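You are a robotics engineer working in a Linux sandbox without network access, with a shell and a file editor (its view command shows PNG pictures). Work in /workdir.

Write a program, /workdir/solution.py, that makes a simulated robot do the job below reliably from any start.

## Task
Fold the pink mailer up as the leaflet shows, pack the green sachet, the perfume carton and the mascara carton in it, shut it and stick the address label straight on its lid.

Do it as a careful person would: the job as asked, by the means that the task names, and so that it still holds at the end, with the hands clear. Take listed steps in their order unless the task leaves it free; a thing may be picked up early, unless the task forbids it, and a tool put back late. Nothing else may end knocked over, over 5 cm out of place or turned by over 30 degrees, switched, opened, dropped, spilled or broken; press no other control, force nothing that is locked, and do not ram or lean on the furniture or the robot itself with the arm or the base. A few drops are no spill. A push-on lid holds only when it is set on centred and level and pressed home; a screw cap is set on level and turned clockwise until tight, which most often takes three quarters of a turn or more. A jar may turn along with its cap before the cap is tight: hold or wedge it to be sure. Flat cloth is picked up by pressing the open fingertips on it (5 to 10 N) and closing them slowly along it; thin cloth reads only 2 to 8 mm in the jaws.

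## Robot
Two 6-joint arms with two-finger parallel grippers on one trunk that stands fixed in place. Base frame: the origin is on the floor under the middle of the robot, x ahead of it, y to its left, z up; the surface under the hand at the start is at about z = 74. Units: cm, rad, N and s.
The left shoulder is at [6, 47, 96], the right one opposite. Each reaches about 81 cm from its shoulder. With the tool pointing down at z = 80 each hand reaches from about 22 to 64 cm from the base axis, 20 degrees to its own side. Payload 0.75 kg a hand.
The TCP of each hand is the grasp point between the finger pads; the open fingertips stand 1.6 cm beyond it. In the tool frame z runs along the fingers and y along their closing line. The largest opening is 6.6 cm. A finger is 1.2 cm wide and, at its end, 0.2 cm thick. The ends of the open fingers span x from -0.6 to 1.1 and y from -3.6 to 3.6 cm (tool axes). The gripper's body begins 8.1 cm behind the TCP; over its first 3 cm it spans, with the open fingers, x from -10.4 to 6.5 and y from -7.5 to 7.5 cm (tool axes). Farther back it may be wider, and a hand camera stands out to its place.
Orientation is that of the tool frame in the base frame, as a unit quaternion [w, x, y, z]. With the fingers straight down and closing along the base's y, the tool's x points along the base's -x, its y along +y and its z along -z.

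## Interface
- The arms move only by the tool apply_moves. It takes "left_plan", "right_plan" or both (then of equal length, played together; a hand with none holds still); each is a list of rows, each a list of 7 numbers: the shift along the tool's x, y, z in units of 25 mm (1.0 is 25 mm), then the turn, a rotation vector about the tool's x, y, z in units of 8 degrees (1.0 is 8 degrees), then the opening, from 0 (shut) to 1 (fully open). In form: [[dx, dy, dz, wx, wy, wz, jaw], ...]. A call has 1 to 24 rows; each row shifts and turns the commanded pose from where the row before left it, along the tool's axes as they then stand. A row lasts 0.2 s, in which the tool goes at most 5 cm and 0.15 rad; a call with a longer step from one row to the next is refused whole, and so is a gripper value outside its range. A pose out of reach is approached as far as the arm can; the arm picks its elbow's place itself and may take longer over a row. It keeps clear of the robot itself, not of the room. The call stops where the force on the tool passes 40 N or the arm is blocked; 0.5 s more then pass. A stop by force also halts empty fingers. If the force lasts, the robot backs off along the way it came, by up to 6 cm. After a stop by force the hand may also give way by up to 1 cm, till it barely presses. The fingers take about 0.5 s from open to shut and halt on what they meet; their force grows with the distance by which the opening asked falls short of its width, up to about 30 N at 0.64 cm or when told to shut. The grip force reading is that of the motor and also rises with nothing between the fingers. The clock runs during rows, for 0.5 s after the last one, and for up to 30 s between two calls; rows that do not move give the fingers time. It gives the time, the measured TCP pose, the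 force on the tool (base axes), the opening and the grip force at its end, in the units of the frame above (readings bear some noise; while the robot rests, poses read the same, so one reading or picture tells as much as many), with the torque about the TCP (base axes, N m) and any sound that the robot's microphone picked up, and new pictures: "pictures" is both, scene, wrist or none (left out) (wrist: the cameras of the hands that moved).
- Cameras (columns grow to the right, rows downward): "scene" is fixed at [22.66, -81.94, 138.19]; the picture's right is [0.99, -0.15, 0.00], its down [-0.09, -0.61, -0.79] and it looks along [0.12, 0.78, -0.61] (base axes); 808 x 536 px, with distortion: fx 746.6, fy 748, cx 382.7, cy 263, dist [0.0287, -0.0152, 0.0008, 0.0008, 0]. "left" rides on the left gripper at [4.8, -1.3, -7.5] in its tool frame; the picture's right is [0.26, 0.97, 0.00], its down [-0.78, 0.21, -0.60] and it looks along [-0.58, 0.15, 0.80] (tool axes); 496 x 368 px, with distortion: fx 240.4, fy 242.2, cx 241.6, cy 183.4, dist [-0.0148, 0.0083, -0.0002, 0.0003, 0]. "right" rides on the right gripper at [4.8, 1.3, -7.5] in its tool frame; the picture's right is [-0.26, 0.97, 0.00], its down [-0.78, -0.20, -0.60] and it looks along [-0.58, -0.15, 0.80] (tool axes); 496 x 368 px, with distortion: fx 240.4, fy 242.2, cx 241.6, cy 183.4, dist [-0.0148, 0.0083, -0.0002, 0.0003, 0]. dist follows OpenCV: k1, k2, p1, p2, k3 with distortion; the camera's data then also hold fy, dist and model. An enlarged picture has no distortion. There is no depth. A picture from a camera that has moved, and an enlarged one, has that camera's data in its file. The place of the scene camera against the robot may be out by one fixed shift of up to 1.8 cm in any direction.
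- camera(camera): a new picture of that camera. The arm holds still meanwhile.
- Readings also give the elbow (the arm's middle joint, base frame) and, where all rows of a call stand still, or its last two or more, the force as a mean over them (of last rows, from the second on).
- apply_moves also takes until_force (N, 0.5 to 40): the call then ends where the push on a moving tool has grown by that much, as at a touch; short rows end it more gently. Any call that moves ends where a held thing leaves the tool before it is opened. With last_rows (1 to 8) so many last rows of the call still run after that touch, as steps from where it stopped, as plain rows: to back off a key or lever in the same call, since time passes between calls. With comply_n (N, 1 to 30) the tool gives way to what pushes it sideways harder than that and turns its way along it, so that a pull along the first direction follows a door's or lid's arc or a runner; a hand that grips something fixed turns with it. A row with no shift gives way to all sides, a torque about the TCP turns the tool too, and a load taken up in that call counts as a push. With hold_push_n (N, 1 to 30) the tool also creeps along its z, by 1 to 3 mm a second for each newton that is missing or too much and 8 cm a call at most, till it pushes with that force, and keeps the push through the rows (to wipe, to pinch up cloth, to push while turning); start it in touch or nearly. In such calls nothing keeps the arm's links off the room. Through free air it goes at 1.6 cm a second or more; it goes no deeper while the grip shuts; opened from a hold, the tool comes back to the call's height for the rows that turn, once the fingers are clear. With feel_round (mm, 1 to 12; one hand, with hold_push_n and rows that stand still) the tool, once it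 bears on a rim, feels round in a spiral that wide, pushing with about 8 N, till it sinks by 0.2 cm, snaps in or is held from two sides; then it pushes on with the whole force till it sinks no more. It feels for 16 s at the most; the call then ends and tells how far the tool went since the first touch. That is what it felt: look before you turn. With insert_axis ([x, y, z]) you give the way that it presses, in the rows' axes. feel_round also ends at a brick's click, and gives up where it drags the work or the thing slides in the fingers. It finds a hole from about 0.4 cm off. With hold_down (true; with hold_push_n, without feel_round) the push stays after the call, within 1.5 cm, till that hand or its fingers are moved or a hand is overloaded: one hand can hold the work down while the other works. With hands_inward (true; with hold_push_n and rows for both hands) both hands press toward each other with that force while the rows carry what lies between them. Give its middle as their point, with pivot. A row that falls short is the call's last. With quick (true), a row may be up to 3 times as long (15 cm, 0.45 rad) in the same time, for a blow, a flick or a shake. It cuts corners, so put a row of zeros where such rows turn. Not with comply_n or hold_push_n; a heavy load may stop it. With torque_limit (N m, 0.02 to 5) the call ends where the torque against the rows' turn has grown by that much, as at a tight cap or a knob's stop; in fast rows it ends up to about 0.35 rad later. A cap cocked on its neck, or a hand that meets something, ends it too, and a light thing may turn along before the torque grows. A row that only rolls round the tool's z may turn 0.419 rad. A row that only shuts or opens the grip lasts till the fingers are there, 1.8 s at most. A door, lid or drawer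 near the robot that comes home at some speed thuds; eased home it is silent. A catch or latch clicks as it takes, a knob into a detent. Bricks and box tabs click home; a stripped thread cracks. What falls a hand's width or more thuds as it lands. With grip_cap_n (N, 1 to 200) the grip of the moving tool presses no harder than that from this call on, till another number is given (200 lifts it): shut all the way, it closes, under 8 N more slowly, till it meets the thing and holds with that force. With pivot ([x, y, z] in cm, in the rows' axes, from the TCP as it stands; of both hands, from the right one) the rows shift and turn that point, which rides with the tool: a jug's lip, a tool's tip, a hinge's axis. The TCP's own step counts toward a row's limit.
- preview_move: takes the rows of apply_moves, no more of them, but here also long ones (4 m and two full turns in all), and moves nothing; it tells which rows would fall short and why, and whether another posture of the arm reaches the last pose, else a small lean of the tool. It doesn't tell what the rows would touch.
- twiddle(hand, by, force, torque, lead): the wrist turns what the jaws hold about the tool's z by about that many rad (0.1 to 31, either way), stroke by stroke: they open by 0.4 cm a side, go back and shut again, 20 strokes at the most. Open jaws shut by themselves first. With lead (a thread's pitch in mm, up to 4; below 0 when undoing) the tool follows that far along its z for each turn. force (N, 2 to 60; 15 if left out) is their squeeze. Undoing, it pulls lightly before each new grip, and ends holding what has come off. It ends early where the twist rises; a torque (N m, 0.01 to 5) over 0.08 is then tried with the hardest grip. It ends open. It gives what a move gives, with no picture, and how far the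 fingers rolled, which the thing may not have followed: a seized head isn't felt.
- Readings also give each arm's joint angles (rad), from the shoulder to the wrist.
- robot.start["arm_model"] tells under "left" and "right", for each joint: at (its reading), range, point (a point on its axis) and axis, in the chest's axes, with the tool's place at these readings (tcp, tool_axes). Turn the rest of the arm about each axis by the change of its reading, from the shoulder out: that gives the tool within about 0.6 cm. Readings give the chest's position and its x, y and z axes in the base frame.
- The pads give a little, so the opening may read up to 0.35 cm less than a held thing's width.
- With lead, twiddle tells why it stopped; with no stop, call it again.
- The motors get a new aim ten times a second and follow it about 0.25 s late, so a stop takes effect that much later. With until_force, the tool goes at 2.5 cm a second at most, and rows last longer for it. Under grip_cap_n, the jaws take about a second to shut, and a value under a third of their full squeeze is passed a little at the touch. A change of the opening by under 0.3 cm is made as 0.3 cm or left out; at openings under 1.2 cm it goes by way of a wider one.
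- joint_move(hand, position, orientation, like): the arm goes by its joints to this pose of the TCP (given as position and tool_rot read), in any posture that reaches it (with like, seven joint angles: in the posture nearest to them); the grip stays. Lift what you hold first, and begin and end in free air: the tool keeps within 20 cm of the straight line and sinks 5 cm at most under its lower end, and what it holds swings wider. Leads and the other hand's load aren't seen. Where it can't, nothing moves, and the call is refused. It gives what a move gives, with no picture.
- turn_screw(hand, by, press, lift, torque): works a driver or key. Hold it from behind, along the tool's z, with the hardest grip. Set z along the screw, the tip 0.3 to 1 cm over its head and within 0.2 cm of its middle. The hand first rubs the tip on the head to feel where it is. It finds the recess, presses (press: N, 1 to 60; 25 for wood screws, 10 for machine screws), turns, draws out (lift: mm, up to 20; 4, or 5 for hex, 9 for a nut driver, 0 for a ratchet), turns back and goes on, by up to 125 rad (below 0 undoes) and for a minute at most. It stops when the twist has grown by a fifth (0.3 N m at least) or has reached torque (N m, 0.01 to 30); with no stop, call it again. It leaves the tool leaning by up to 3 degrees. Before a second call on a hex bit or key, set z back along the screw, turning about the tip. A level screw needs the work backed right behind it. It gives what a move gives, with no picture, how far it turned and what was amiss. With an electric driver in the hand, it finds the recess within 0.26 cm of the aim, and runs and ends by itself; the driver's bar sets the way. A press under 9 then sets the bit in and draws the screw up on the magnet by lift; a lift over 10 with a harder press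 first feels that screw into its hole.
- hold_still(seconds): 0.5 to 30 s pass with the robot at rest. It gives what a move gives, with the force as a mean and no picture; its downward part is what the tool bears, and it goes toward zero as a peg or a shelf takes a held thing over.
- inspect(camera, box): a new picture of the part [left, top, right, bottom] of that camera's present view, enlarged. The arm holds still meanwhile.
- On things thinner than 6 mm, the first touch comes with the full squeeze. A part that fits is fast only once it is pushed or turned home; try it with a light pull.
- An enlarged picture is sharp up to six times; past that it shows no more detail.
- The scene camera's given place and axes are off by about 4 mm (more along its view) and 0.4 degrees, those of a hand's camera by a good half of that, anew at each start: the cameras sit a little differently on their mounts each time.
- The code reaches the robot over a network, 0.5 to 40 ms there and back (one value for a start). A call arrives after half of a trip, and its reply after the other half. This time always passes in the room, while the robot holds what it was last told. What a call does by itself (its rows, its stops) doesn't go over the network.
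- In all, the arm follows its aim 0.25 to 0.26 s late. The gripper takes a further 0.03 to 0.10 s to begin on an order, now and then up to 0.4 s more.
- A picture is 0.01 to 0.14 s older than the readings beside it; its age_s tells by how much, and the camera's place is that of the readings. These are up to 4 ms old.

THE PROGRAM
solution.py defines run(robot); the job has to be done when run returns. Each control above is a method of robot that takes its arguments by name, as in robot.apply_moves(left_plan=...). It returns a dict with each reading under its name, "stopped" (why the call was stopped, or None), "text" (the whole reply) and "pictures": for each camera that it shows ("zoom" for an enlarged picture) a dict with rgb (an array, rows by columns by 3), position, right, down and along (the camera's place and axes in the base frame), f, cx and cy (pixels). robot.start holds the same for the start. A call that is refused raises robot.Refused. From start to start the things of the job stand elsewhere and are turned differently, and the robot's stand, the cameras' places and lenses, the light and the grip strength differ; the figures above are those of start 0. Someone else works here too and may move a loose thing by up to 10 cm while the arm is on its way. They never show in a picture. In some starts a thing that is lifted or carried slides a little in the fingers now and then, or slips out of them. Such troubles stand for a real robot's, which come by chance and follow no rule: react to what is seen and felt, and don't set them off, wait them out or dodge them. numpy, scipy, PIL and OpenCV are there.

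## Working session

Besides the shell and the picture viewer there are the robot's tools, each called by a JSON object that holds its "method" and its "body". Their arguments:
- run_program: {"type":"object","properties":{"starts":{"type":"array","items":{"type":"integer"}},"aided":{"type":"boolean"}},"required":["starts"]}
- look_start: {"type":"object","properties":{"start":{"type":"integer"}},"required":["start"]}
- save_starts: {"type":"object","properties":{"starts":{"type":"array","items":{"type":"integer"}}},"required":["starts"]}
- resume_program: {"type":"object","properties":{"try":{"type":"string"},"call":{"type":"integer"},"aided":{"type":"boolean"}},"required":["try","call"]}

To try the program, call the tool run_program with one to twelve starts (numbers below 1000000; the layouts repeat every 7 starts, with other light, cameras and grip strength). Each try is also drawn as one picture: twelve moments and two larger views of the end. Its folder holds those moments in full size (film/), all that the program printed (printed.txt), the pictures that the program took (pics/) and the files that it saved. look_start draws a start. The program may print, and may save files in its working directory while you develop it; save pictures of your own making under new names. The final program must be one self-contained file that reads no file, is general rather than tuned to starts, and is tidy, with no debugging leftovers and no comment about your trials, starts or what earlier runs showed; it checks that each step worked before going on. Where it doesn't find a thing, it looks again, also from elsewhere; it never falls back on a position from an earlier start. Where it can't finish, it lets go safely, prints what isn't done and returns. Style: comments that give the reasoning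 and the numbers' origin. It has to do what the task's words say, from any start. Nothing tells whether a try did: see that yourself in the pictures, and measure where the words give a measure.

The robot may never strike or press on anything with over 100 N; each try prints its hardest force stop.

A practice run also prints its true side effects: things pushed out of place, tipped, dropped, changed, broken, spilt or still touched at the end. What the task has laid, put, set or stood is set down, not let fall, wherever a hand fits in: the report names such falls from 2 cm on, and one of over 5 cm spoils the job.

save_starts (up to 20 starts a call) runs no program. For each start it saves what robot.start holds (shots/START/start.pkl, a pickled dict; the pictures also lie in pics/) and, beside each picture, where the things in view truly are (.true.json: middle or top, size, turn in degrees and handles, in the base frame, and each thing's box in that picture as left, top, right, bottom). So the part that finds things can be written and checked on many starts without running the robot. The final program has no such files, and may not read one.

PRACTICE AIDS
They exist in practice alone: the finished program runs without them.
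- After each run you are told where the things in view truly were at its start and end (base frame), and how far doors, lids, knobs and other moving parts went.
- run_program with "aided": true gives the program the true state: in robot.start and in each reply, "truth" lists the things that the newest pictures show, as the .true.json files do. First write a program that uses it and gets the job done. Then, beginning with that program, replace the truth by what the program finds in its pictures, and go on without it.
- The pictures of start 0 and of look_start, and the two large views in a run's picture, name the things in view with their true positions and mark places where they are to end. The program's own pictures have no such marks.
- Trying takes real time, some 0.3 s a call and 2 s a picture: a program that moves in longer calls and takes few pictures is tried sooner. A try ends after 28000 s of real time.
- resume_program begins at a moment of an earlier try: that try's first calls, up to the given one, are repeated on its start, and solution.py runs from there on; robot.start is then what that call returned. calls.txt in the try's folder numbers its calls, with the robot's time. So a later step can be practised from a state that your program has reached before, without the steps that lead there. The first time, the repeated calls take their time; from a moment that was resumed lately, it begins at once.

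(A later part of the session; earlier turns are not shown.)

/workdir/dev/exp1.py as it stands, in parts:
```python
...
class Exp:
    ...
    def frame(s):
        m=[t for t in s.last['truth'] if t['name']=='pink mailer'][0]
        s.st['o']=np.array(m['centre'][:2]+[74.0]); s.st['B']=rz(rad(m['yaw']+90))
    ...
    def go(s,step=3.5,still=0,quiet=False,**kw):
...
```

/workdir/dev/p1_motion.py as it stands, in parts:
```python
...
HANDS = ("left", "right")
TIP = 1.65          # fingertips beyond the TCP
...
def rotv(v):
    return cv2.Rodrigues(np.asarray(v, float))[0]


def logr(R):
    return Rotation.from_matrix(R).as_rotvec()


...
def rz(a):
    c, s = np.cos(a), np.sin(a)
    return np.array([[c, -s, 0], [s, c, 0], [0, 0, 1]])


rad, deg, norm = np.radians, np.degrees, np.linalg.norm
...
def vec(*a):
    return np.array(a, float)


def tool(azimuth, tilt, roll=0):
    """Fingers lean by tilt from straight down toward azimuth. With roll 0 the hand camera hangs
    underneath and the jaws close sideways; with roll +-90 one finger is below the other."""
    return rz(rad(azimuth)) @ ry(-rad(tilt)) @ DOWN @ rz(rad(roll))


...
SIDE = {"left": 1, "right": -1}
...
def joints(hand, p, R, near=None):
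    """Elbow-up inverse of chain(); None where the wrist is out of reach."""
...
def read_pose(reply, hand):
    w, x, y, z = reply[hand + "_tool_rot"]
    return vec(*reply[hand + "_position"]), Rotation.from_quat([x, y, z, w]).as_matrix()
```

View /workdir/dev/m.png

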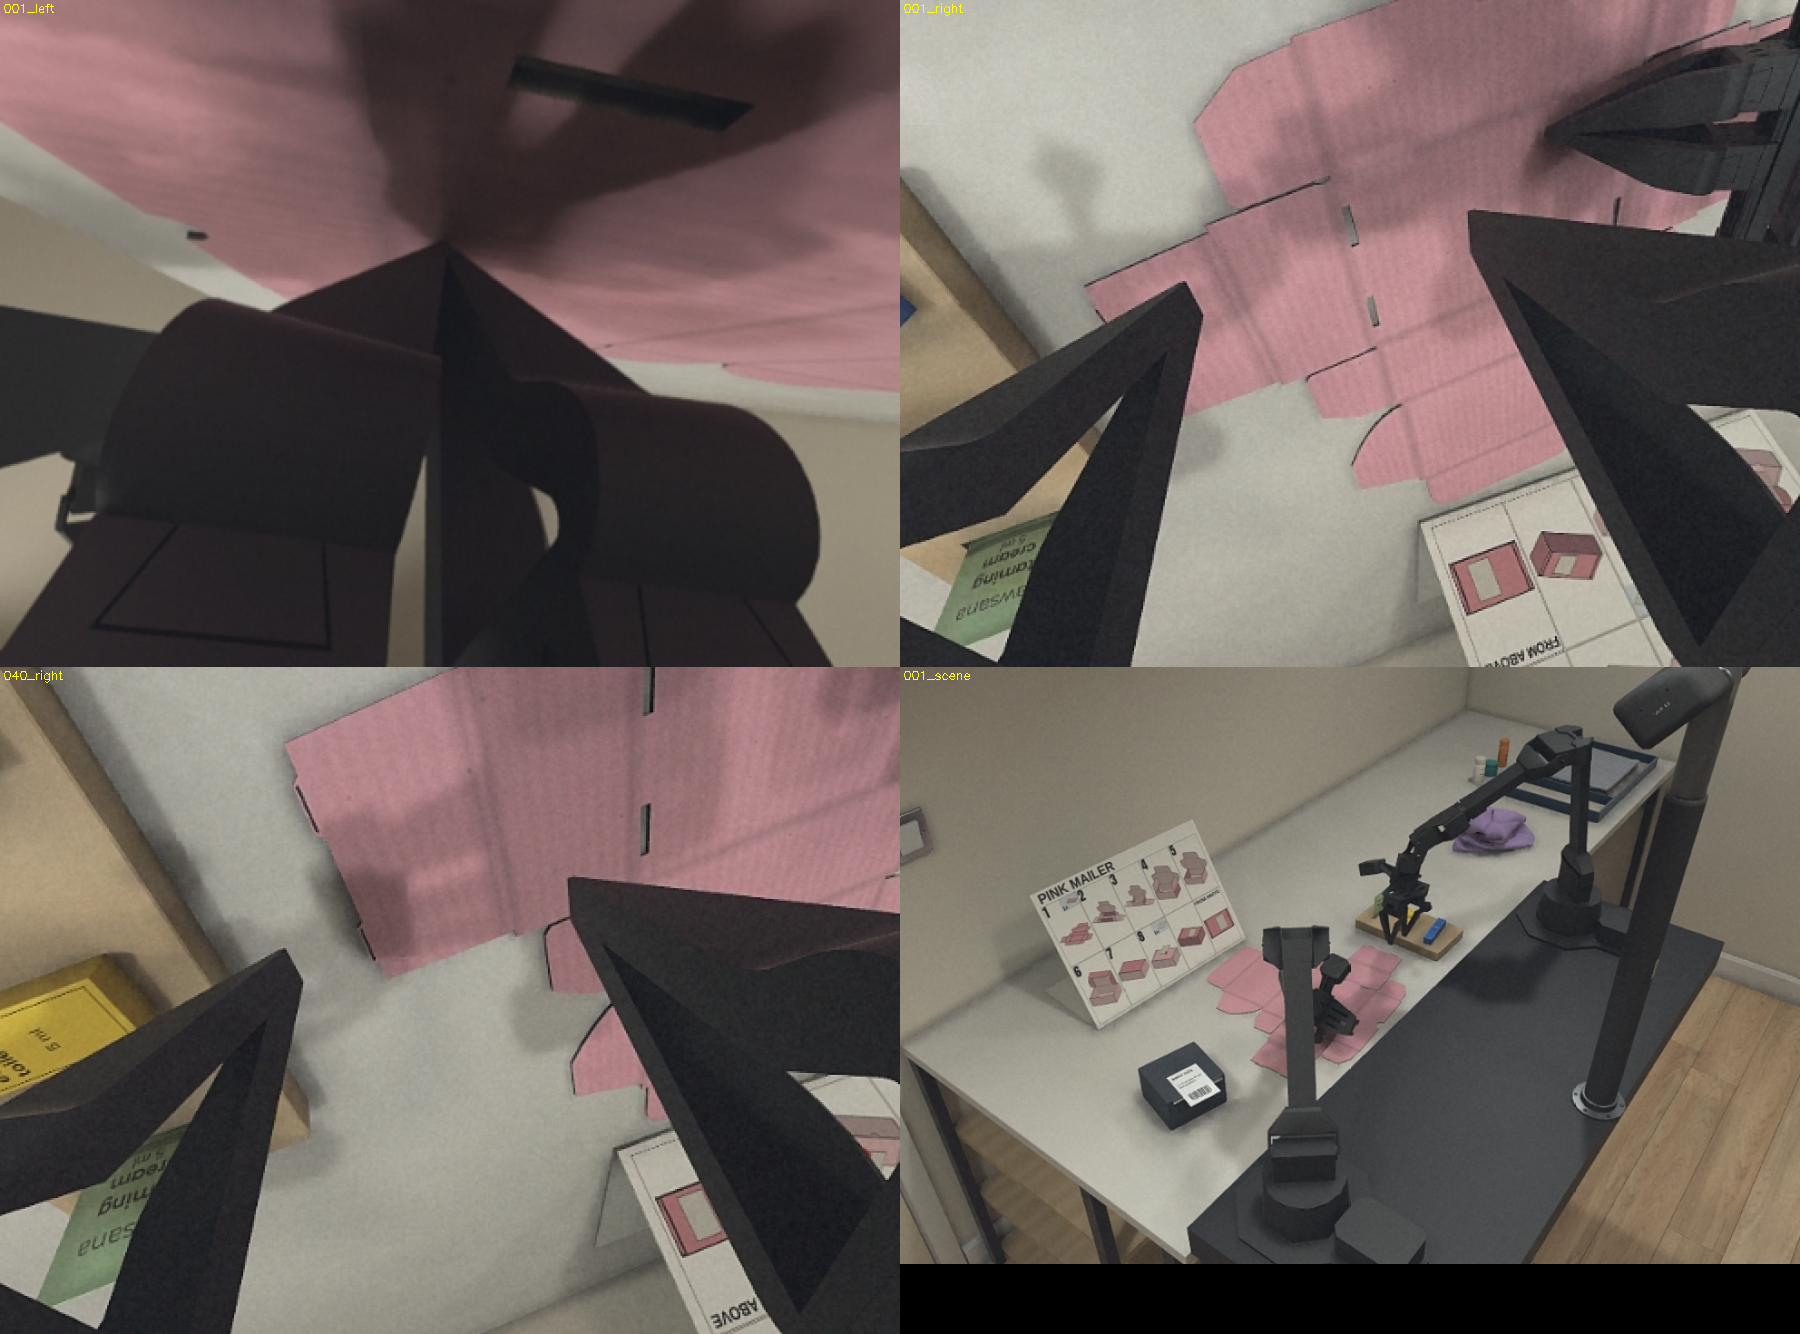

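```bash
cd /workdir && cat > dev/p2_model.py <<'E'


TABLE = 74.0
HALF = 0.15         # half of the card's thickness


def blank():
    """The die-cut as {name: (parent, hinge place, direction away from the hinge, outline)}.

    Flat coordinates in cm: u runs toward the lid, v to the left, from the middle of the floor.
    Every outline starts and ends on its own hinge."""
    def both(half):
        return half + [(u, -v) for u, v in half[::-1]]

    def along(half):
        return half + [(-u, v) for u, v in half[::-1]]

    panels = {
        "floor": (None, 0, (0, 0), [(-5.66, 9.31), (5.66, 9.31), (5.66, -9.31), (-5.66, -9.31)]),
        "front": ("floor", 5.66, (-1, 0), both([(-5.66, 8.98), (-11.9, 8.98)])),
        "back": ("floor", 5.66, (1, 0), both([(5.66, 8.98), (11.97, 8.98)])),
        "lid": ("back", 11.97, (1, 0), both([(11.97, 8.18), (22.8, 8.18)])),
        "flap": ("lid", 22.8, (1, 0), both([(22.8, 7.7), (26.3, 7.7), (27.3, 7.43), (28.03, 6.7), (28.3, 5.7)])),
    }
    ear = [(5.9, 8.98), (5.9, 13.85), (6.3, 14.25), (10.05, 14.25), (11.45, 11.7), (11.65, 8.98)]
    wing = [(12.1, 8.18), (12.25, 8.9), (12.6, 9.8), (13.25, 10.8), (14.2, 11.8), (15.6, 12.85), (16.75, 13.55),
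            (20.05, 13.55), (21.9, 8.18)]
    for hand, s in SIDE.items():
        for name, parent, hinge, outline in (
                ("outer", "floor", 9.31, along([(5.7, 9.31), (5.7, 15.64)])),
                ("top", hand + " outer", 15.64, along([(5.3, 15.64), (5.3, 16.33)])),
                ("inner", hand + " top", 16.33, along([(5.3, 16.33), (5.0, 22.4)])),
                ("front ear", "front", 8.98, [(-u, v) for u, v in ear]),
                ("back ear", "back", 8.98, ear),
                ("wing", "lid", 8.18, wing)):
            panels[hand + " " + name] = (parent, hinge, (0, s), [(u, s * v) for u, v in outline])
    return panels


PANELS = blank()
NAMES = list(PANELS)
INDEX = {name: i for i, name in enumerate(NAMES)}
PARENT = [INDEX.get(PANELS[n][0]) for n in NAMES]
OUTLINE = [np.c_[PANELS[n][3], np.zeros(len(PANELS[n][3]))] for n in NAMES]
AWAY = np.array([(*PANELS[n][2], 0) for n in NAMES], float)
HINGE = AWAY * np.array([PANELS[n][1] for n in NAMES])[:, None]
UP = vec(0, 0, 1)
AXIS = np.cross(AWAY, UP)
CARRIES = np.eye(len(NAMES), dtype=bool)        # CARRIES[a, b]: turning hinge a moves panel b
for _i in range(1, len(NAMES)):
    CARRIES[:, _i] |= CARRIES[:, PARENT[_i]]


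def inward_sides(outline):
    """Unit normals and offsets of an outline's sides: a point p is inside where normals @ p > offsets."""
    d = np.roll(outline, -1, 0) - outline
    n = np.cross(UP, d) / norm(d, axis=1)[:, None]
    n *= np.sign(n[0] @ (outline.mean(0) - outline[0]))
    return n, (n * outline).sum(1)


SIDES = [inward_sides(o) for o in OUTLINE]


def rim_samples(spacing=0.45):
    """Points along all rims: panel, place, outward normal and the hinge they lie on (0 for a cut edge)."""
    rows = []
    for i, outline in enumerate(OUTLINE):
        for a, b, n in zip(outline, np.roll(outline, -1, 0), SIDES[i][0]):
            count = max(1, int(norm(b - a) / spacing))
            for t in (np.arange(count) + 0.5) / count:
                p = a + (b - a) * t
                crease = [j for j in range(1, len(NAMES)) if (j == i or PARENT[j] == i)
                          and abs((p - HINGE[j]) @ AWAY[j]) < 1e-6
                          and abs(p - (OUTLINE[j][0] + OUTLINE[j][-1]) / 2).max() < norm(OUTLINE[j][0] - OUTLINE[j][-1]) / 2]
                notch = NAMES[i] == "front" and p[0] < -11 and abs(p[1]) < 1.3
                tab = NAMES[i].endswith("inner") and abs(p[1]) > 22.3 and 1.6 < abs(p[0]) < 4.3
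                if not notch and not tab:
                    rows.append((i, p, -n, crease[0] if crease else 0))
    for s in (1, -1):
        for e in (1, -1):
            for u in (2.2, 2.7, 3.2, 3.7):      # the four slots in the floor
                rows += [(0, vec(e * u, s * 8.4, 0), vec(0, s, 0), 0), (0, vec(e * u, s * 8.95, 0), vec(0, -s, 0), 0)]
            rows += [(0, vec(e * 1.8, s * 8.67, 0), vec(e, 0, 0), 0), (0, vec(e * 4.15, s * 8.67, 0), vec(-e, 0, 0), 0)]
    for a in (-0.9, -0.3, 0.3, 0.9):            # the thumb notch in the front wall
        d = vec(np.cos(a), np.sin(a), 0)
        rows.append((INDEX["front"], vec(-11.9, 0, 0) + 1.1 * d, -d, 0))
    return [np.array(column) for column in zip(*rows)]


RIM_PANEL, RIM_POINT, RIM_OUT, RIM_CREASE = rim_samples()


def placed(state):
    """Each panel's rotation and shift from flat coordinates into the base frame.

    state holds the floor's x, y, yaw, lift, two tilts, and then the sixteen fold angles (rad)."""
    R, t = np.empty((len(NAMES), 3, 3)), np.empty((len(NAMES), 3))
    R[0] = rotv((state[4], state[5], 0)) @ rz(state[2])
    t[0] = state[0], state[1], TABLE + HALF + state[3]
    for i in range(1, len(NAMES)):
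        p = PARENT[i]
        R[i] = R[p] @ rotv(AXIS[i] * state[5 + i])
        t[i] = t[p] + (R[p] - R[i]) @ HINGE[i]
    return R, t


def hidden(R, t, eye, points, own):
    """Which points another panel hides from the eye."""
    blocked = np.zeros(len(points), bool)
    for i, (n, offset) in enumerate(SIDES):
        e, p = (eye - t[i]) @ R[i], (points - t[i]) @ R[i]
        side = np.sign(e[2])
        behind = np.nonzero((p[:, 2] * side < HALF - 0.04) & (own != i))[0]
        p = p[behind]
        hit = p + (e - p) * ((side * HALF - p[:, 2]) / (e[2] - p[:, 2] + 1e-9))[:, None]
        blocked[behind[(hit @ n.T > offset + 0.01).all(1)]] = True
    return blocked
E
cat > dev/v0.py <<'E'
import sys,glob,json,pickle,time
exec(open('/workdir/dev/p1_motion.py').read()); exec(open('/workdir/dev/p2_model.py').read())
np.set_printoptions(precision=2, suppress=True, linewidth=170)
def loadpic(f):
    d=json.load(open(f.replace('.png','.json'))); d={k:np.array(v) if isinstance(v,list) else v for k,v in d.items()}
    d['rgb']=cv2.imread(f)[:,:,::-1].copy(); return d
E
python - <<'E'
exec(open('/workdir/dev/v0.py').read())
print(len(RIM_POINT),(RIM_CREASE>0).sum())
# colour statistics
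ims=[]
for s in range(14):
  row=[]
  for c in ('left','right','scene'):
    p=pickle.load(open(f'shots/{s}/start.pkl','rb'))['pictures'][c]
    im=cv2.GaussianBlur(p['rgb'].astype(np.float32),(0,0),1)+6
    L=np.log(im); a=L[...,0]-L[...,1]; b=L[...,1]-L[...,2]
    m=(a-b>0.3)&(a>0.2)&(im[...,0]>80)
    w=(im.min(2)>130)&~m
    print(s,c,'pink',np.percentile(a[m],[10,50,90]),np.percentile(b[m],[10,50,90]),'white',np.median(a[w]).round(2),np.median(b[w]).round(2),'I',np.percentile(im[...,0][m],[5,50,95]).round(), 'dark',np.percentile(im.max(2)[300:,:60],[50,90]).round())
E
```

```text
1238 759
0 left pink [0.4  0.42 0.43] [0.01 0.02 0.04] white 0.14 0.12 I [130. 176. 196.] dark [ 49. 162.]
0 right pink [0.35 0.36 0.37] [-0.    0.    0.02] white 0.09 0.1 I [135. 183. 206.] dark [ 48. 150.]
0 scene pink [0.32 0.34 0.35] [-0.02 -0.01  0.01] white 0.07 0.09 I [153. 205. 227.] dark [ 82. 103.]
1 left pink [0.25 0.26 0.3 ] [-0.05 -0.04 -0.02] white -0.02 0.03 I [141. 166. 185.] dark [ 50. 190.]
1 right pink [0.29 0.3  0.35] [-0.01 -0.01  0.02] white 0.0 0.06 I [150. 172. 181.] dark [ 53. 157.]
1 scene pink [0.26 0.28 0.3 ] [-0.05 -0.04 -0.02] white 0.0 0.05 I [131. 179. 200.] dark [ 82. 100.]
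2 left pink [0.29 0.3  0.31] [-0.02 -0.02 -0.01] white 0.03 0.08 I [152. 179. 214.] dark [ 54. 167.]
2 right pink [0.28 0.29 0.3 ] [-0.04 -0.03 -0.02] white 0.02 0.07 I [141. 182. 202.] dark [153. 159.]
2 scene pink [0.28 0.29 0.3 ] [-0.03 -0.03 -0.02] white 0.02 0.07 I [145. 171. 188.] dark [117. 156.]
3 left pink [0.3  0.35 0.37] [-0.01  0.    0.02] white 0.07 0.08 I [157. 204. 227.] dark [53. 74.]
3 right pink [0.31 0.36 0.38] [0.   0.02 0.04] white 0.07 0.09 I [164. 203. 245.] dark [259. 261.]
3 scene pink [0.29 0.3  0.35] [-0.01 -0.    0.02] white 0.01 0.07 I [152. 181. 197.] dark [ 91. 103.]
4 left pink [0.32 0.33 0.34] [-0.    0.01  0.02] white 0.06 0.1 I [173. 200. 227.] dark [ 51. 202.]
4 right pink [0.32 0.34 0.35] [-0.    0.01  0.02] white 0.06 0.1 I [137. 169. 191.] dark [173. 181.]
4 scene pink [0.34 0.35 0.37] [-0.    0.01  0.02] white 0.08 0.1 I [135. 164. 182.] dark [143. 151.]
5 left pink [0.31 0.34 0.35] [-0.01 -0.01  0.01] white 0.07 0.08 I [169. 222. 248.] dark [56. 63.]
5 right pink [0.3  0.33 0.34] [-0.03 -0.02 -0.  ] white 0.06 0.07 I [151. 210. 234.] dark [ 56. 187.]
5 scene pink [0.29 0.31 0.33] [-0.03 -0.02 -0.  ] white 0.04 0.07 I [162. 214. 236.] dark [189. 196.]
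6 left pink [0.33 0.35 0.36] [-0.01  0.    0.01] white 0.07 0.09 I [143. 190. 211.] dark [ 54. 195.]
6 right pink [0.3  0.32 0.33] [-0.04 -0.03 -0.02] white 0.05 0.06 I [144. 187. 217.] dark [ 54. 150.]
6 scene pink [0.26 0.28 0.29] [-0.05 -0.04 -0.03] white 0.01 0.05 I [136. 174. 193.] dark [158. 169.]
7 left pink [0.28 0.3  0.32] [-0.06 -0.05 -0.03] white 0.04 0.04 I [147. 216. 234.] dark [ 57. 188.]
7 right pink [0.28 0.31 0.33] [-0.07 -0.05 -0.03] white 0.04 0.03 I [129. 178. 222.] dark [54. 61.]
7 scene pink [0.28 0.31 0.32] [-0.06 -0.05 -0.03] white 0.04 0.04 I [131. 191. 209.] dark [84. 89.]
8 left pink [0.28 0.31 0.32] [-0.08 -0.06 -0.04] white 0.04 0.03 I [112. 158. 198.] dark [ 39. 138.]
8 right pink [0.3  0.34 0.35] [-0.07 -0.05 -0.03] white 0.06 0.03 I [137. 197. 233.] dark [ 51. 207.]
8 scene pink [0.29 0.32 0.34] [-0.04 -0.03 -0.01] white 0.06 0.06 I [147. 192. 217.] dark [ 78. 151.]
9 left pink [0.3  0.33 0.34] [-0.01  0.    0.02] white 0.05 0.09 I [124. 169. 196.] dark [42. 66.]
9 right pink [0.32 0.35 0.36] [0.02 0.03 0.04] white 0.07 0.11 I [156. 206. 237.] dark [ 51. 100.]
9 scene pink [0.31 0.33 0.34] [-0.02 -0.02  0.  ] white 0.06 0.08 I [136. 183. 212.] dark [149. 161.]
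10 left pink [0.3  0.31 0.33] [-0.04 -0.04 -0.03] white 0.05 0.05 I [175. 212. 242.] dark [ 57. 169.]
10 right pink [0.29 0.3  0.32] [-0.06 -0.05 -0.03] white 0.03 0.04 I [139. 185. 216.] dark [ 46. 165.]
10 scene pink [0.27 0.28 0.3 ] [-0.08 -0.07 -0.06] white 0.02 0.02 I [142. 180. 204.] dark [81. 86.]
11 left pink [0.31 0.35 0.36] [-0.    0.    0.02] white 0.08 0.09 I [150. 210. 229.] dark [ 53. 222.]
11 right pink [0.32 0.36 0.38] [0.   0.01 0.03] white 0.08 0.1 I [151. 212. 228.] dark [175. 184.]
11 scene pink [0.3  0.33 0.35] [-0.02 -0.01  0.01] white 0.06 0.08 I [139. 190. 208.] dark [170. 186.]
12 left pink [0.31 0.33 0.34] [-0.06 -0.05 -0.04] white 0.06 0.04 I [123. 168. 190.] dark [ 46. 138.]
12 right pink [0.31 0.32 0.33] [-0.02 -0.01  0.01] white 0.05 0.08 I [127. 178. 202.] dark [ 47. 159.]
12 scene pink [0.32 0.34 0.35] [-0.04 -0.03 -0.02] white 0.08 0.06 I [143. 197. 219.] dark [169. 180.]
13 left pink [0.36 0.37 0.38] [0.02 0.03 0.04] white 0.1 0.12 I [126. 162. 184.] dark [ 47. 105.]
13 right pink [0.34 0.35 0.36] [0.02 0.03 0.04] white 0.08 0.12 I [131. 173. 199.] dark [110. 137.]
13 scene pink [0.31 0.32 0.33] [-0.01 -0.    0.01] white 0.05 0.1 I [135. 176. 196.] dark [149. 161.]
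```

```bash
cd /workdir && cat > dev/p3_view.py <<'E'


PINK = 0.17         # log(R B / G^2) is about 0.33 on the card and 0 or less on table, block and goods


class View:
    """One picture with its camera, and the colour maps that the fitting reads."""

    def __init__(self, picture):
        self.rgb = picture["rgb"]
        self.eye = np.array(picture["position"], float)
        self.axes = Rotation.from_matrix(np.array([picture[k] for k in ("right", "down", "along")]).T).as_matrix()
        self.focal = vec(picture["f"], picture.get("fy", picture["f"]))
        self.centre = vec(picture["cx"], picture["cy"])
        self.dist = np.array(picture.get("dist", np.zeros(5)), float)
        smooth = cv2.GaussianBlur(self.rgb.astype(np.float32), (0, 0), 0.7)
        log = np.log(smooth + 8)
        self.colour = np.dstack([log[..., 0] - 2 * log[..., 1] + log[..., 2], log.mean(2)])
        self.pink = cv2.GaussianBlur(self.colour[..., 0], (0, 0), 0.8) > PINK
        # The robot is black. Opening keeps the card's own dark cut edges, which are thin, out of its mask.
        dark = (smooth.max(2) < 62) | ((smooth.max(2) < 85) & ~self.pink)
        self.robot = cv2.morphologyEx(dark.astype(np.uint8), cv2.MORPH_OPEN, np.ones((7, 7), np.uint8))
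        self.pink &= self.robot == 0
        self.maps = np.dstack([self.colour, self.pink, self.robot]).astype(np.float32)

    def project(self, points):
        """Pixels and depths of base-frame points."""
        c = (points - self.eye) @ self.axes
        x = c[..., :2] / np.maximum(c[..., 2:], 0.2)
        r2 = np.minimum((x * x).sum(-1, keepdims=True), 2.0)
        k1, k2, p1, p2 = self.dist[:4]
        x = x * (1 + k1 * r2 + k2 * r2 * r2 + 2 * np.clip(x, -2, 2) @ vec(p2, p1)[:, None]) + vec(p2, p1) * r2
        return x * self.focal + self.centre, c[..., 2]

    def rays(self, pixels):
        K = np.array([[self.focal[0], 0, self.centre[0]], [0, self.focal[1], self.centre[1]], [0, 0, 1]])
        x = cv2.undistortPoints(np.asarray(pixels, float).reshape(-1, 1, 2), K, self.dist).reshape(-1, 2)
        return np.c_[x, np.ones(len(x))] @ self.axes.T

    def on_level(self, pixels, z):
        d = self.rays(pixels)
        return self.eye + d * ((z - self.eye[2]) / d[:, 2])[:, None]

    def sample(self, pixels, maps=None):
        p = pixels.astype(np.float32)
        return cv2.remap(self.maps if maps is None else maps, p[..., 0], p[..., 1], cv2.INTER_LINEAR, borderMode=cv2.BORDER_REPLICATE)

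    def inside(self, pixels, margin=3):
        h, w = self.rgb.shape[:2]
        return (pixels > margin).all(-1) & (pixels < vec(w - 1 - margin, h - 1 - margin)).all(-1)


def rims_seen(view, state, R, t, panels=None):
    """The rim points of the faces turned to the camera: number, place, pixel, picture normal, and how
    many pixels a centimetre's shift along each base axis moves them along that normal."""
    bent = np.abs(np.r_[9, state[6:]]) > 0.45       # a crease that is nearly flat shows no edge
    keep = bent[RIM_CREASE]
    k = np.nonzero(keep if panels is None else keep & panels[RIM_PANEL])[0]
    i = RIM_PANEL[k]
    normal = R[i, :, 2]
    P = np.einsum("nij,nj->ni", R[i], RIM_POINT[k]) + t[i]
    facing = ((view.eye - P) * normal).sum(1)
    P += normal * (np.sign(facing) * HALF)[:, None]
    pixel, depth = view.project(P)
    ok = (depth > 2) & view.inside(pixel) & (np.abs(facing) > 0.1 * norm(view.eye - P, axis=1))
    ok[ok] = ~hidden(R, t, view.eye, P[ok], i[ok])
    k, i, normal, P, pixel, depth = (x[ok] for x in (k, i, normal, P, pixel, depth))
    out = np.einsum("nij,nj->ni", R[i], RIM_OUT[k])
    plane = np.cross(np.cross(normal, out), P - view.eye)
    plane *= np.sign((plane * out).sum(1))[:, None]
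    n = (plane @ view.axes)[:, :2]
    size = norm(n, axis=1)[:, None]
    return k, P, pixel, n / size, plane / size * (view.focal[0] / depth)[:, None]


def find_edges(view, pixel, n, reach):
    """For each rim point the offset along n of the likeliest edge with pink on its inner side (nan: none)."""
    span = int(min(reach.max(), 40)) + 6
    steps = np.arange(-span, span + 1.0)
    line = pixel[:, None] + steps[:, None] * n[:, None]
    across = n[:, None, ::-1] * vec(1, -1)
    seen = sum(view.sample(line + a * across) for a in (-1.5, 0, 1.5)) / 3
    change = seen[:, 2:, :2] - seen[:, :-2, :2]
    strength = np.hypot(np.minimum(change[..., 0], 0) * 1.3, change[..., 1])
    a, b, c = strength[:, 1:-3], strength[:, 2:-2], strength[:, 3:-1]
    steps = steps[3:-3]
    good = (b > a) & (b >= c) & (b > 0.045) & (seen[:, :-6, 2] > 0.6) & (seen[:, 6:, 3] < 0.3)
    good &= (np.abs(steps) < reach[:, None]) & view.inside(line[:, 3:-3])
    merit = np.where(good, np.minimum(b, 0.15) * np.exp(-1.5 * (steps / reach[:, None]) ** 2), 0)
    rows, best = np.arange(len(pixel)), merit.argmax(1)
    a, b, c = a[rows, best], b[rows, best], c[rows, best]
    offset = steps[best] + 0.5 * (a - c) / np.minimum(a - 2 * b + c, -1e-6)
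    return np.where(merit[rows, best] > 0, offset, np.nan), seen[:, span, 3] > 0.3
E
cat >> dev/v0.py <<'E'
exec(open('/workdir/dev/p3_view.py').read())
TN={'front wall':'front','back wall':'back','lid':'lid','tuck flap':'flap'}
for h in HANDS: TN.update({h+' outer wall':h+' outer',h+' wall top':h+' top',h+' inner wall':h+' inner',h+' front ear':h+' front ear',h+' back ear':h+' back ear',h+' lid wing':h+' wing'})
def truth_state(T,st=None):
    st=np.zeros(22) if st is None else st.copy()
    D={t['name']:t for t in T}
    for n,t in D.items():
        if n[12:] in TN: st[5+INDEX[TN[n[12:]]]]=rad(t['now'])
        elif 'now' in t: print('unknown',n)
    if 'pink mailer' in D:
        m=D['pink mailer']; st[:4]=*m['centre'][:2],rad(m['yaw']+90),0
        A=[np.zeros(2)];B=[m['centre'][:2]]
        R,t=placed(np.r_[0,0,0,0,0,0,st[6:]])
        for n,x in D.items():
            if n[12:] in TN:
                i=INDEX[TN[n[12:]]]
                if 'ear' in n or 'wing' in n: continue
                A.append((R[i]@HINGE[i]+t[i])[:2]);B.append(x['pivot'][:2])
        if len(A)>4 and m['tilt']<1:
            A=np.array(A)@[1,1j];B=np.array(B)@[1,1j]
            y=np.angle(((B-B.mean())*np.conj(A-A.mean())).sum()); c=B.mean()-np.exp(1j*y)*A.mean(); st[:3]=c.real,c.imag,y
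    return st
def draw(view,state,z=2,off=True):
    im=cv2.resize(view.rgb[:,:,::-1],None,fx=z,fy=z,interpolation=cv2.INTER_CUBIC)
    R,t=placed(state); k,P,px,n,g=rims_seen(view,state,R,t)
    if len(k)==0: return im
    o,occ=find_edges(view,px,n,np.full(len(k),3.0))
    for p,oo,c in zip(px,o,occ):
        cv2.circle(im,tuple(np.round(((p+.5)*z-.5)*8).astype(int)),10,(255,128,0) if c else (0,0,255) if np.isnan(oo) else (0,255,0),-1,cv2.LINE_AA,3)
    return im
def pnp(view,state,pos=1.5,ang=0.07):
    """free camera; returns residual info"""
    e0,A0=view.eye.copy(),view.axes.copy(); R,t=placed(state)
    # coarse: rotate camera to maximise silhouette agreement
    best=None
    k,P,px,n,g=rims_seen(view,state,R,t); out=np.einsum('nij,nj->ni',R[RIM_PANEL[k]],RIM_OUT[k])
    m=cv2.GaussianBlur((view.pink*2.-1).astype(np.float32)*(view.robot==0),(0,0),3)
    for a in np.arange(-7,7.1,1):
      for b in np.arange(-7,7.1,1):
        for c in np.arange(-6,6.1,3):
            view.axes=A0@rotv(rad([a,b,c])); p,_=view.project(P); ok=view.inside(p)
            s=((view.sample((p-4*n)[None],m)-view.sample((p+4*n)[None],m))[0]*ok).sum()
            if best is None or s>best[0]: best=(s,view.axes)
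    view.axes=best[1]
    W=np.diag([1/pos**2]*3+[1/ang**2]*3)
    for reach in (12,10,8,6,4,3,2.5,2.5,2.5):
        k,P,px,n,g=rims_seen(view,state,R,t)
        o,occ=find_edges(view,px,n,np.full(len(k),float(reach))); ok=~np.isnan(o)
        J=-np.c_[g,np.cross(P-view.eye,g)][ok]; r=o[ok]; d=np.zeros(6)
        x=np.r_[view.eye-e0,logr(view.axes@A0.T)]
        for it in range(4):
            w=1/(1+((r-J@d)/(reach/4))**2)
            H=J.T@(J*w[:,None])+W; d=np.linalg.solve(H,J.T@(w*r)-W@x)
        view.eye=view.eye+d[:3]; view.axes=rotv(d[3:])@view.axes
    return dict(k=k[ok],r=r-J@d,g=g[ok],n=ok.sum(),N=(~occ).sum(),cov=np.linalg.inv(H),e0=e0,A0=A0)
E
cat > dev/t1.py <<'E'
exec(open('/workdir/dev/v0.py').read())
ims=[]
for s in range(14):
    r=pickle.load(open(f'shots/{s}/start.pkl','rb'))
    T=json.load(open(glob.glob(f'shots/{s}/pics/*scene*.true.json')[0]))['things']; st=truth_state(T)
    for c in ('left','right'):
        v=View(r['pictures'][c]); t0=time.time(); o=pnp(v,st)
        p,R=read_pose(r,c); dR=v.axes@o['A0'].T; tip=p+TIP*R[:,2]; dt=dR@(tip-o['e0'])+v.eye-tip
        print(s,c,o['n'],o['N'],'rms %.2f'%np.sqrt(np.mean(o['r']**2)),'dtip',dt,'drot(tool)',deg(R.T@logr(dR)),'sd',np.sqrt(np.diag(o['cov']))[:3],'%.1fs'%(time.time()-t0))
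        if s in(0,3): ims.append(draw(v,st))
cv2.imwrite('dev/m.png',np.vstack([np.hstack(ims[:2]),np.hstack(ims[2:])]))
E
python dev/t1.py
```

```text
0 left 263 264 rms 0.47 dtip [ 0.19 -0.05 -0.33] drot(tool) [ 1.22  0.65 -1.09] sd [0.1  0.12 0.07] 0.1s
0 right 111 113 rms 0.58 dtip [0.71 0.56 0.52] drot(tool) [ 2.26 -0.22 -0.69] sd [0.47 0.43 0.28] 0.1s
1 left 269 288 rms 0.53 dtip [-0.12 -0.43 -0.11] drot(tool) [ 1.03 -3.24  0.93] sd [0.1  0.12 0.08] 0.1s
1 right 117 121 rms 0.61 dtip [ 0.5  -0.08 -0.16] drot(tool) [-0.39 -1.02  2.25] sd [0.5  0.47 0.22] 0.1s
2 left 275 279 rms 0.50 dtip [ 0.39  0.15 -0.31] drot(tool) [-1.3  -2.91 -0.71] sd [0.07 0.13 0.06] 0.1s
2 right 219 225 rms 0.58 dtip [ 0.39  0.87 -0.32] drot(tool) [-2.44 -2.25 -0.13] sd [0.21 0.14 0.15] 0.1s
3 left 300 315 rms 0.50 dtip [ 0.05  0.04 -0.18] drot(tool) [ 1.23  0.01 -0.81] sd [0.09 0.13 0.06] 0.1s
3 right 108 110 rms 0.48 dtip [ 0.44 -0.68 -0.49] drot(tool) [-2.07  2.52  1.67] sd [0.29 0.57 0.15] 0.1s
4 left 300 302 rms 0.58 dtip [ 0.17 -0.18  0.08] drot(tool) [ 1.12 -0.14 -1.28] sd [0.11 0.13 0.08] 0.1s
4 right 96 102 rms 0.54 dtip [-0.66  0.98  0.  ] drot(tool) [-2.46  2.6   1.24] sd [0.56 0.51 0.34] 0.1s
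5 left 349 362 rms 0.59 dtip [ 0.18  0.17 -0.1 ] drot(tool) [-1.    2.69  0.17] sd [0.13 0.17 0.08] 0.1s
5 right 73 99 rms 0.41 dtip [-0.03  0.39 -0.72] drot(tool) [ 0.62 -2.12 -1.65] sd [0.51 0.35 0.3 ] 0.1s
6 left 304 310 rms 0.55 dtip [ 0.13  0.14 -0.06] drot(tool) [1.56 1.88 3.74] sd [0.09 0.15 0.05] 0.1s
6 right 85 88 rms 0.47 dtip [-0.27  0.12 -0.45] drot(tool) [ 0.62 -4.2   1.38] sd [0.47 0.8  0.57] 0.1s
7 left 273 295 rms 0.53 dtip [-0.3   0.09 -0.02] drot(tool) [ 1.17  0.36 -0.85] sd [0.1  0.11 0.07] 0.1s
7 right 130 137 rms 0.69 dtip [ 0.97 -0.7  -0.24] drot(tool) [-0.15  0.06 -0.39] sd [0.49 0.44 0.29] 0.1s
8 left 227 244 rms 0.53 dtip [ 0.06 -0.58 -0.32] drot(tool) [ 0.48 -3.36  1.45] sd [0.08 0.12 0.08] 0.1s
8 right 125 137 rms 0.51 dtip [0.9  0.51 0.27] drot(tool) [ 0.53 -0.73  2.83] sd [0.54 0.53 0.29] 0.1s
9 left 263 266 rms 0.55 dtip [ 0.42  0.02 -0.2 ] drot(tool) [-1.45 -3.05 -0.36] sd [0.06 0.11 0.05] 0.1s
9 right 190 194 rms 0.52 dtip [-0.34  0.82  0.34] drot(tool) [-2.44 -2.5  -0.28] sd [0.14 0.1  0.1 ] 0.1s
10 left 285 290 rms 0.47 dtip [-0.16  0.09  0.21] drot(tool) [ 0.9  -0.11 -0.89] sd [0.07 0.11 0.05] 0.1s
10 right 92 93 rms 0.61 dtip [-0.23 -0.22 -0.24] drot(tool) [-1.69  1.63  2.18] sd [0.44 0.64 0.63] 0.1s
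11 left 301 305 rms 0.48 dtip [0.1  0.05 0.24] drot(tool) [ 1.22  0.22 -1.63] sd [0.11 0.13 0.08] 0.1s
11 right 110 111 rms 0.51 dtip [0.15 0.47 0.06] drot(tool) [-2.7   5.54  0.65] sd [0.51 0.47 0.27] 0.1s
12 left 299 305 rms 0.58 dtip [0.19 0.43 0.31] drot(tool) [-0.41  2.61 -0.28] sd [0.14 0.14 0.07] 0.1s
12 right 136 137 rms 0.58 dtip [ 0.03  0.34 -0.2 ] drot(tool) [ 0.37 -2.33 -2.05] sd [0.19 0.16 0.18] 0.1s
13 left 379 383 rms 0.51 dtip [-0.28 -0.07  0.06] drot(tool) [1.28 2.31 3.38] sd [0.08 0.14 0.06] 0.1s
13 right 98 98 rms 0.53 dtip [-0.08  0.52 -0.08] drot(tool) [ 1.54 -3.75  1.92] sd [0.5  0.36 0.34] 0.1s
```

View /workdir/dev/m.png

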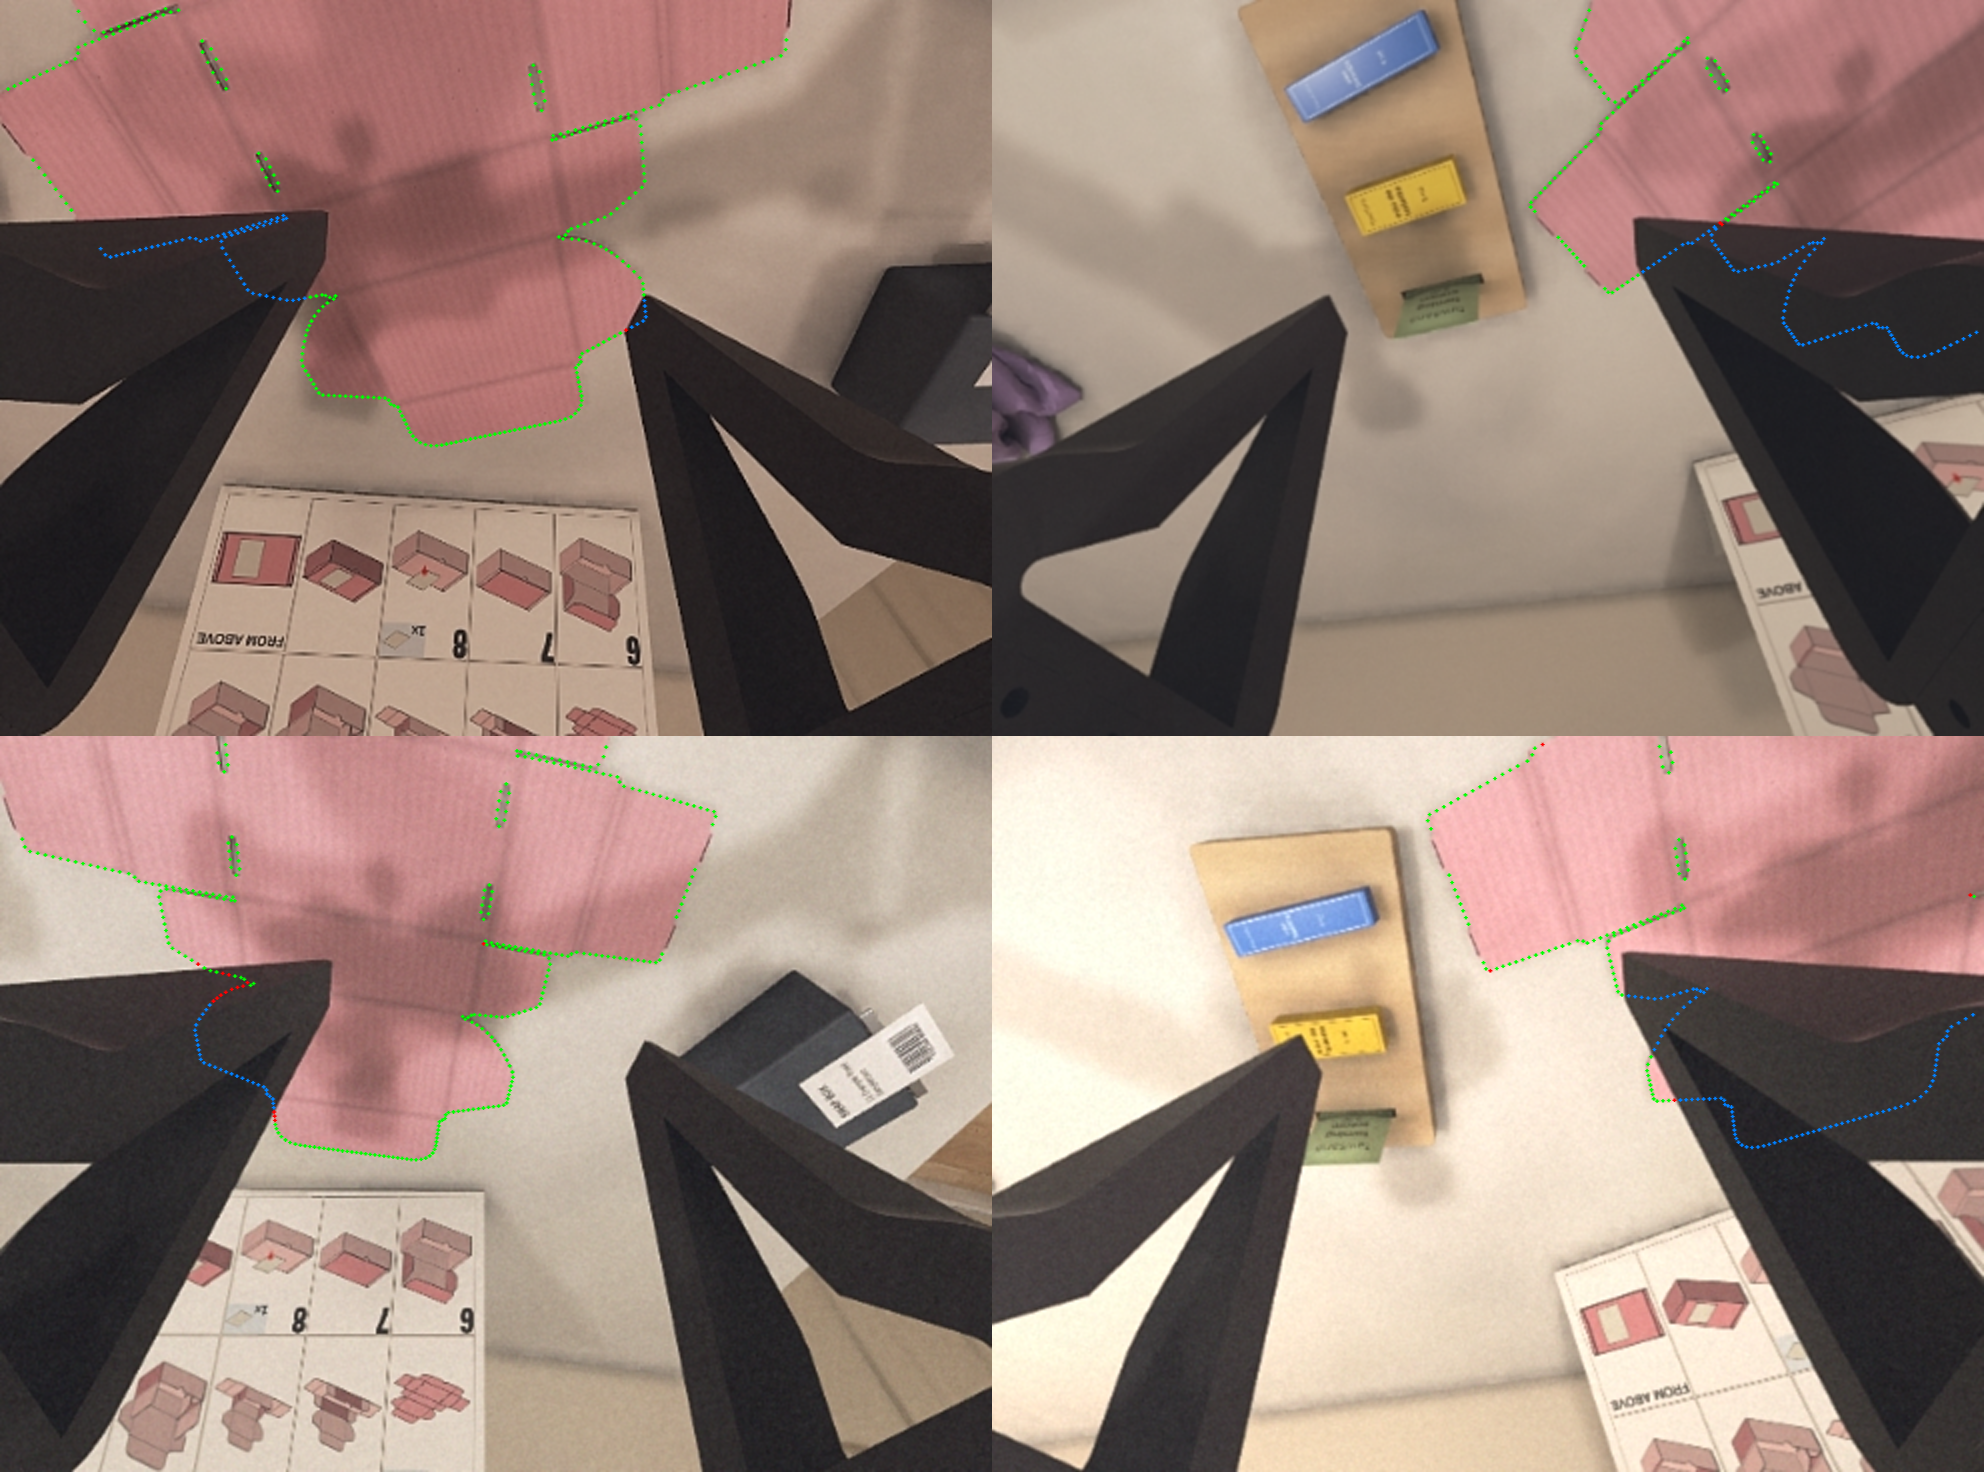

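```bash
cd /workdir && cat > dev/r_cal.py <<'E'
def run(robot):
    b=Exp(robot); b.frame(); P=b.P
    poses=[((4,-13,16),90,10,90),((4,-14,8),90,40,90),((0,-14,8),60,40,60),((2,-13,10),50,25,0),((3,-13,14),90,0,0),((6,-13,14),120,15,30),
           ((6,-14,10),120,40,90),((6,-12,10),90,55,120),((4,-11,12),90,45,180),((2,-11,20),70,25,170),((4,-12,14),90,65,180),((6,-13,14),100,30,150),
           ((-2,-14,18),60,5,60),((8,-16,20),60,20,40),((-4,-18,10),90,15,70),((4,-13,16),90,10,90)]
    for p,az,t,r in poses:
        try:
            b.go(right=[P(p,tool(az,t,r),1)],left=[P((p[0],-p[1],p[2]),tool(-az,t,-r),1)],still=1,pictures='wrist')
        except AssertionError as e: print('unreachable',p,e)
E
cat dev/p1_motion.py dev/exp1.py dev/r_cal.py > solution.py
python - <<'E'
exec(open('/workdir/dev/v0.py').read())
poses=[((4,-13,16),90,10,90),((4,-14,8),90,40,90),((0,-14,8),60,40,60),((2,-13,10),50,25,0),((3,-13,14),90,0,0),((6,-13,14),120,15,30),
           ((6,-14,10),120,40,90),((6,-12,10),90,55,120),((4,-11,12),90,45,180),((2,-11,20),70,25,170),((4,-12,14),90,65,180),((6,-13,14),100,30,150),
           ((-2,-14,18),60,5,60),((8,-16,20),60,20,40),((-4,-18,10),90,15,70),((4,-13,16),90,10,90)]
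q=vec(.67,0,1.5,0,1.65,.67)
for p,az,t,r in poses:
    R=tool(az,t,r); q=joints('right',vec(37,-1.5,74)+p-TIP*R[:,2],R,q); print(p,az,t,r,q, R[:,0])
E
```

```text
(4, -13, 16) 90 10 90 [0.69 0.39 1.52 0.15 1.12 0.63] [-1.  0. -0.]
(4, -14, 8) 90 40 90 [ 0.47  0.45  1.93  1.07  0.72 -0.36] [-1.  0. -0.]
(0, -14, 8) 60 40 60 [ 0.68  0.28  2.26  1.82  0.24 -1.07] [-0.94  0.1  -0.32]
(2, -13, 10) 50 25 0 [ 0.75  0.29  1.98  0.12  0.44 -0.21] [-0.58 -0.69 -0.42]
(3, -13, 14) 90 0 0 [ 0.76  0.47  1.46  0.    1.22 -0.81] [-0. -1.  0.]
(6, -13, 14) 120 15 30 [ 0.61  0.53  1.39  0.28  1.22 -1.06] [-0.01 -0.97 -0.22]
(6, -14, 10) 120 40 90 [ 0.42  0.64  1.49  0.75  1.21 -0.45] [-0.87 -0.5  -0.  ]
(6, -12, 10) 90 55 120 [ 0.4   0.53  1.89  1.39  0.87 -0.13] [-0.87  0.29  0.41]
(4, -11, 12) 90 45 180 [0.5  0.41 1.88 1.11 0.76 1.26] [-0.    0.71  0.71]
(2, -11, 20) 70 25 170 [0.71 0.19 1.75 0.28 0.84 2.31] [0.14 0.9  0.42]
(4, -12, 14) 90 65 180 [0.38 0.46 2.   1.56 1.   0.78] [-0.    0.42  0.91]
(6, -13, 14) 100 30 150 [0.51 0.44 1.62 0.6  0.99 1.07] [-0.62  0.65  0.43]
(-2, -14, 18) 60 5 60 [0.82 0.24 1.68 0.02 1.14 0.81] [-1.    0.   -0.04]
(8, -16, 20) 60 20 40 [0.58 0.26 1.61 0.19 0.96 0.14] [-0.92 -0.3  -0.26]
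(-4, -18, 10) 90 15 70 [0.68 0.2  2.07 0.31 0.73 0.12] [-0.94 -0.33 -0.09]
(4, -13, 16) 90 10 90 [0.69 0.39 1.52 0.15 1.12 0.63] [-1.  0. -0.]
```

```bash
cd /workdir && sed -i 's/((0,-14,8),60,40,60)/((0,-14,8),75,35,60)/' dev/r_cal.py && cat dev/p1_motion.py dev/exp1.py dev/r_cal.py > solution.py
```

```text
(no output)
```

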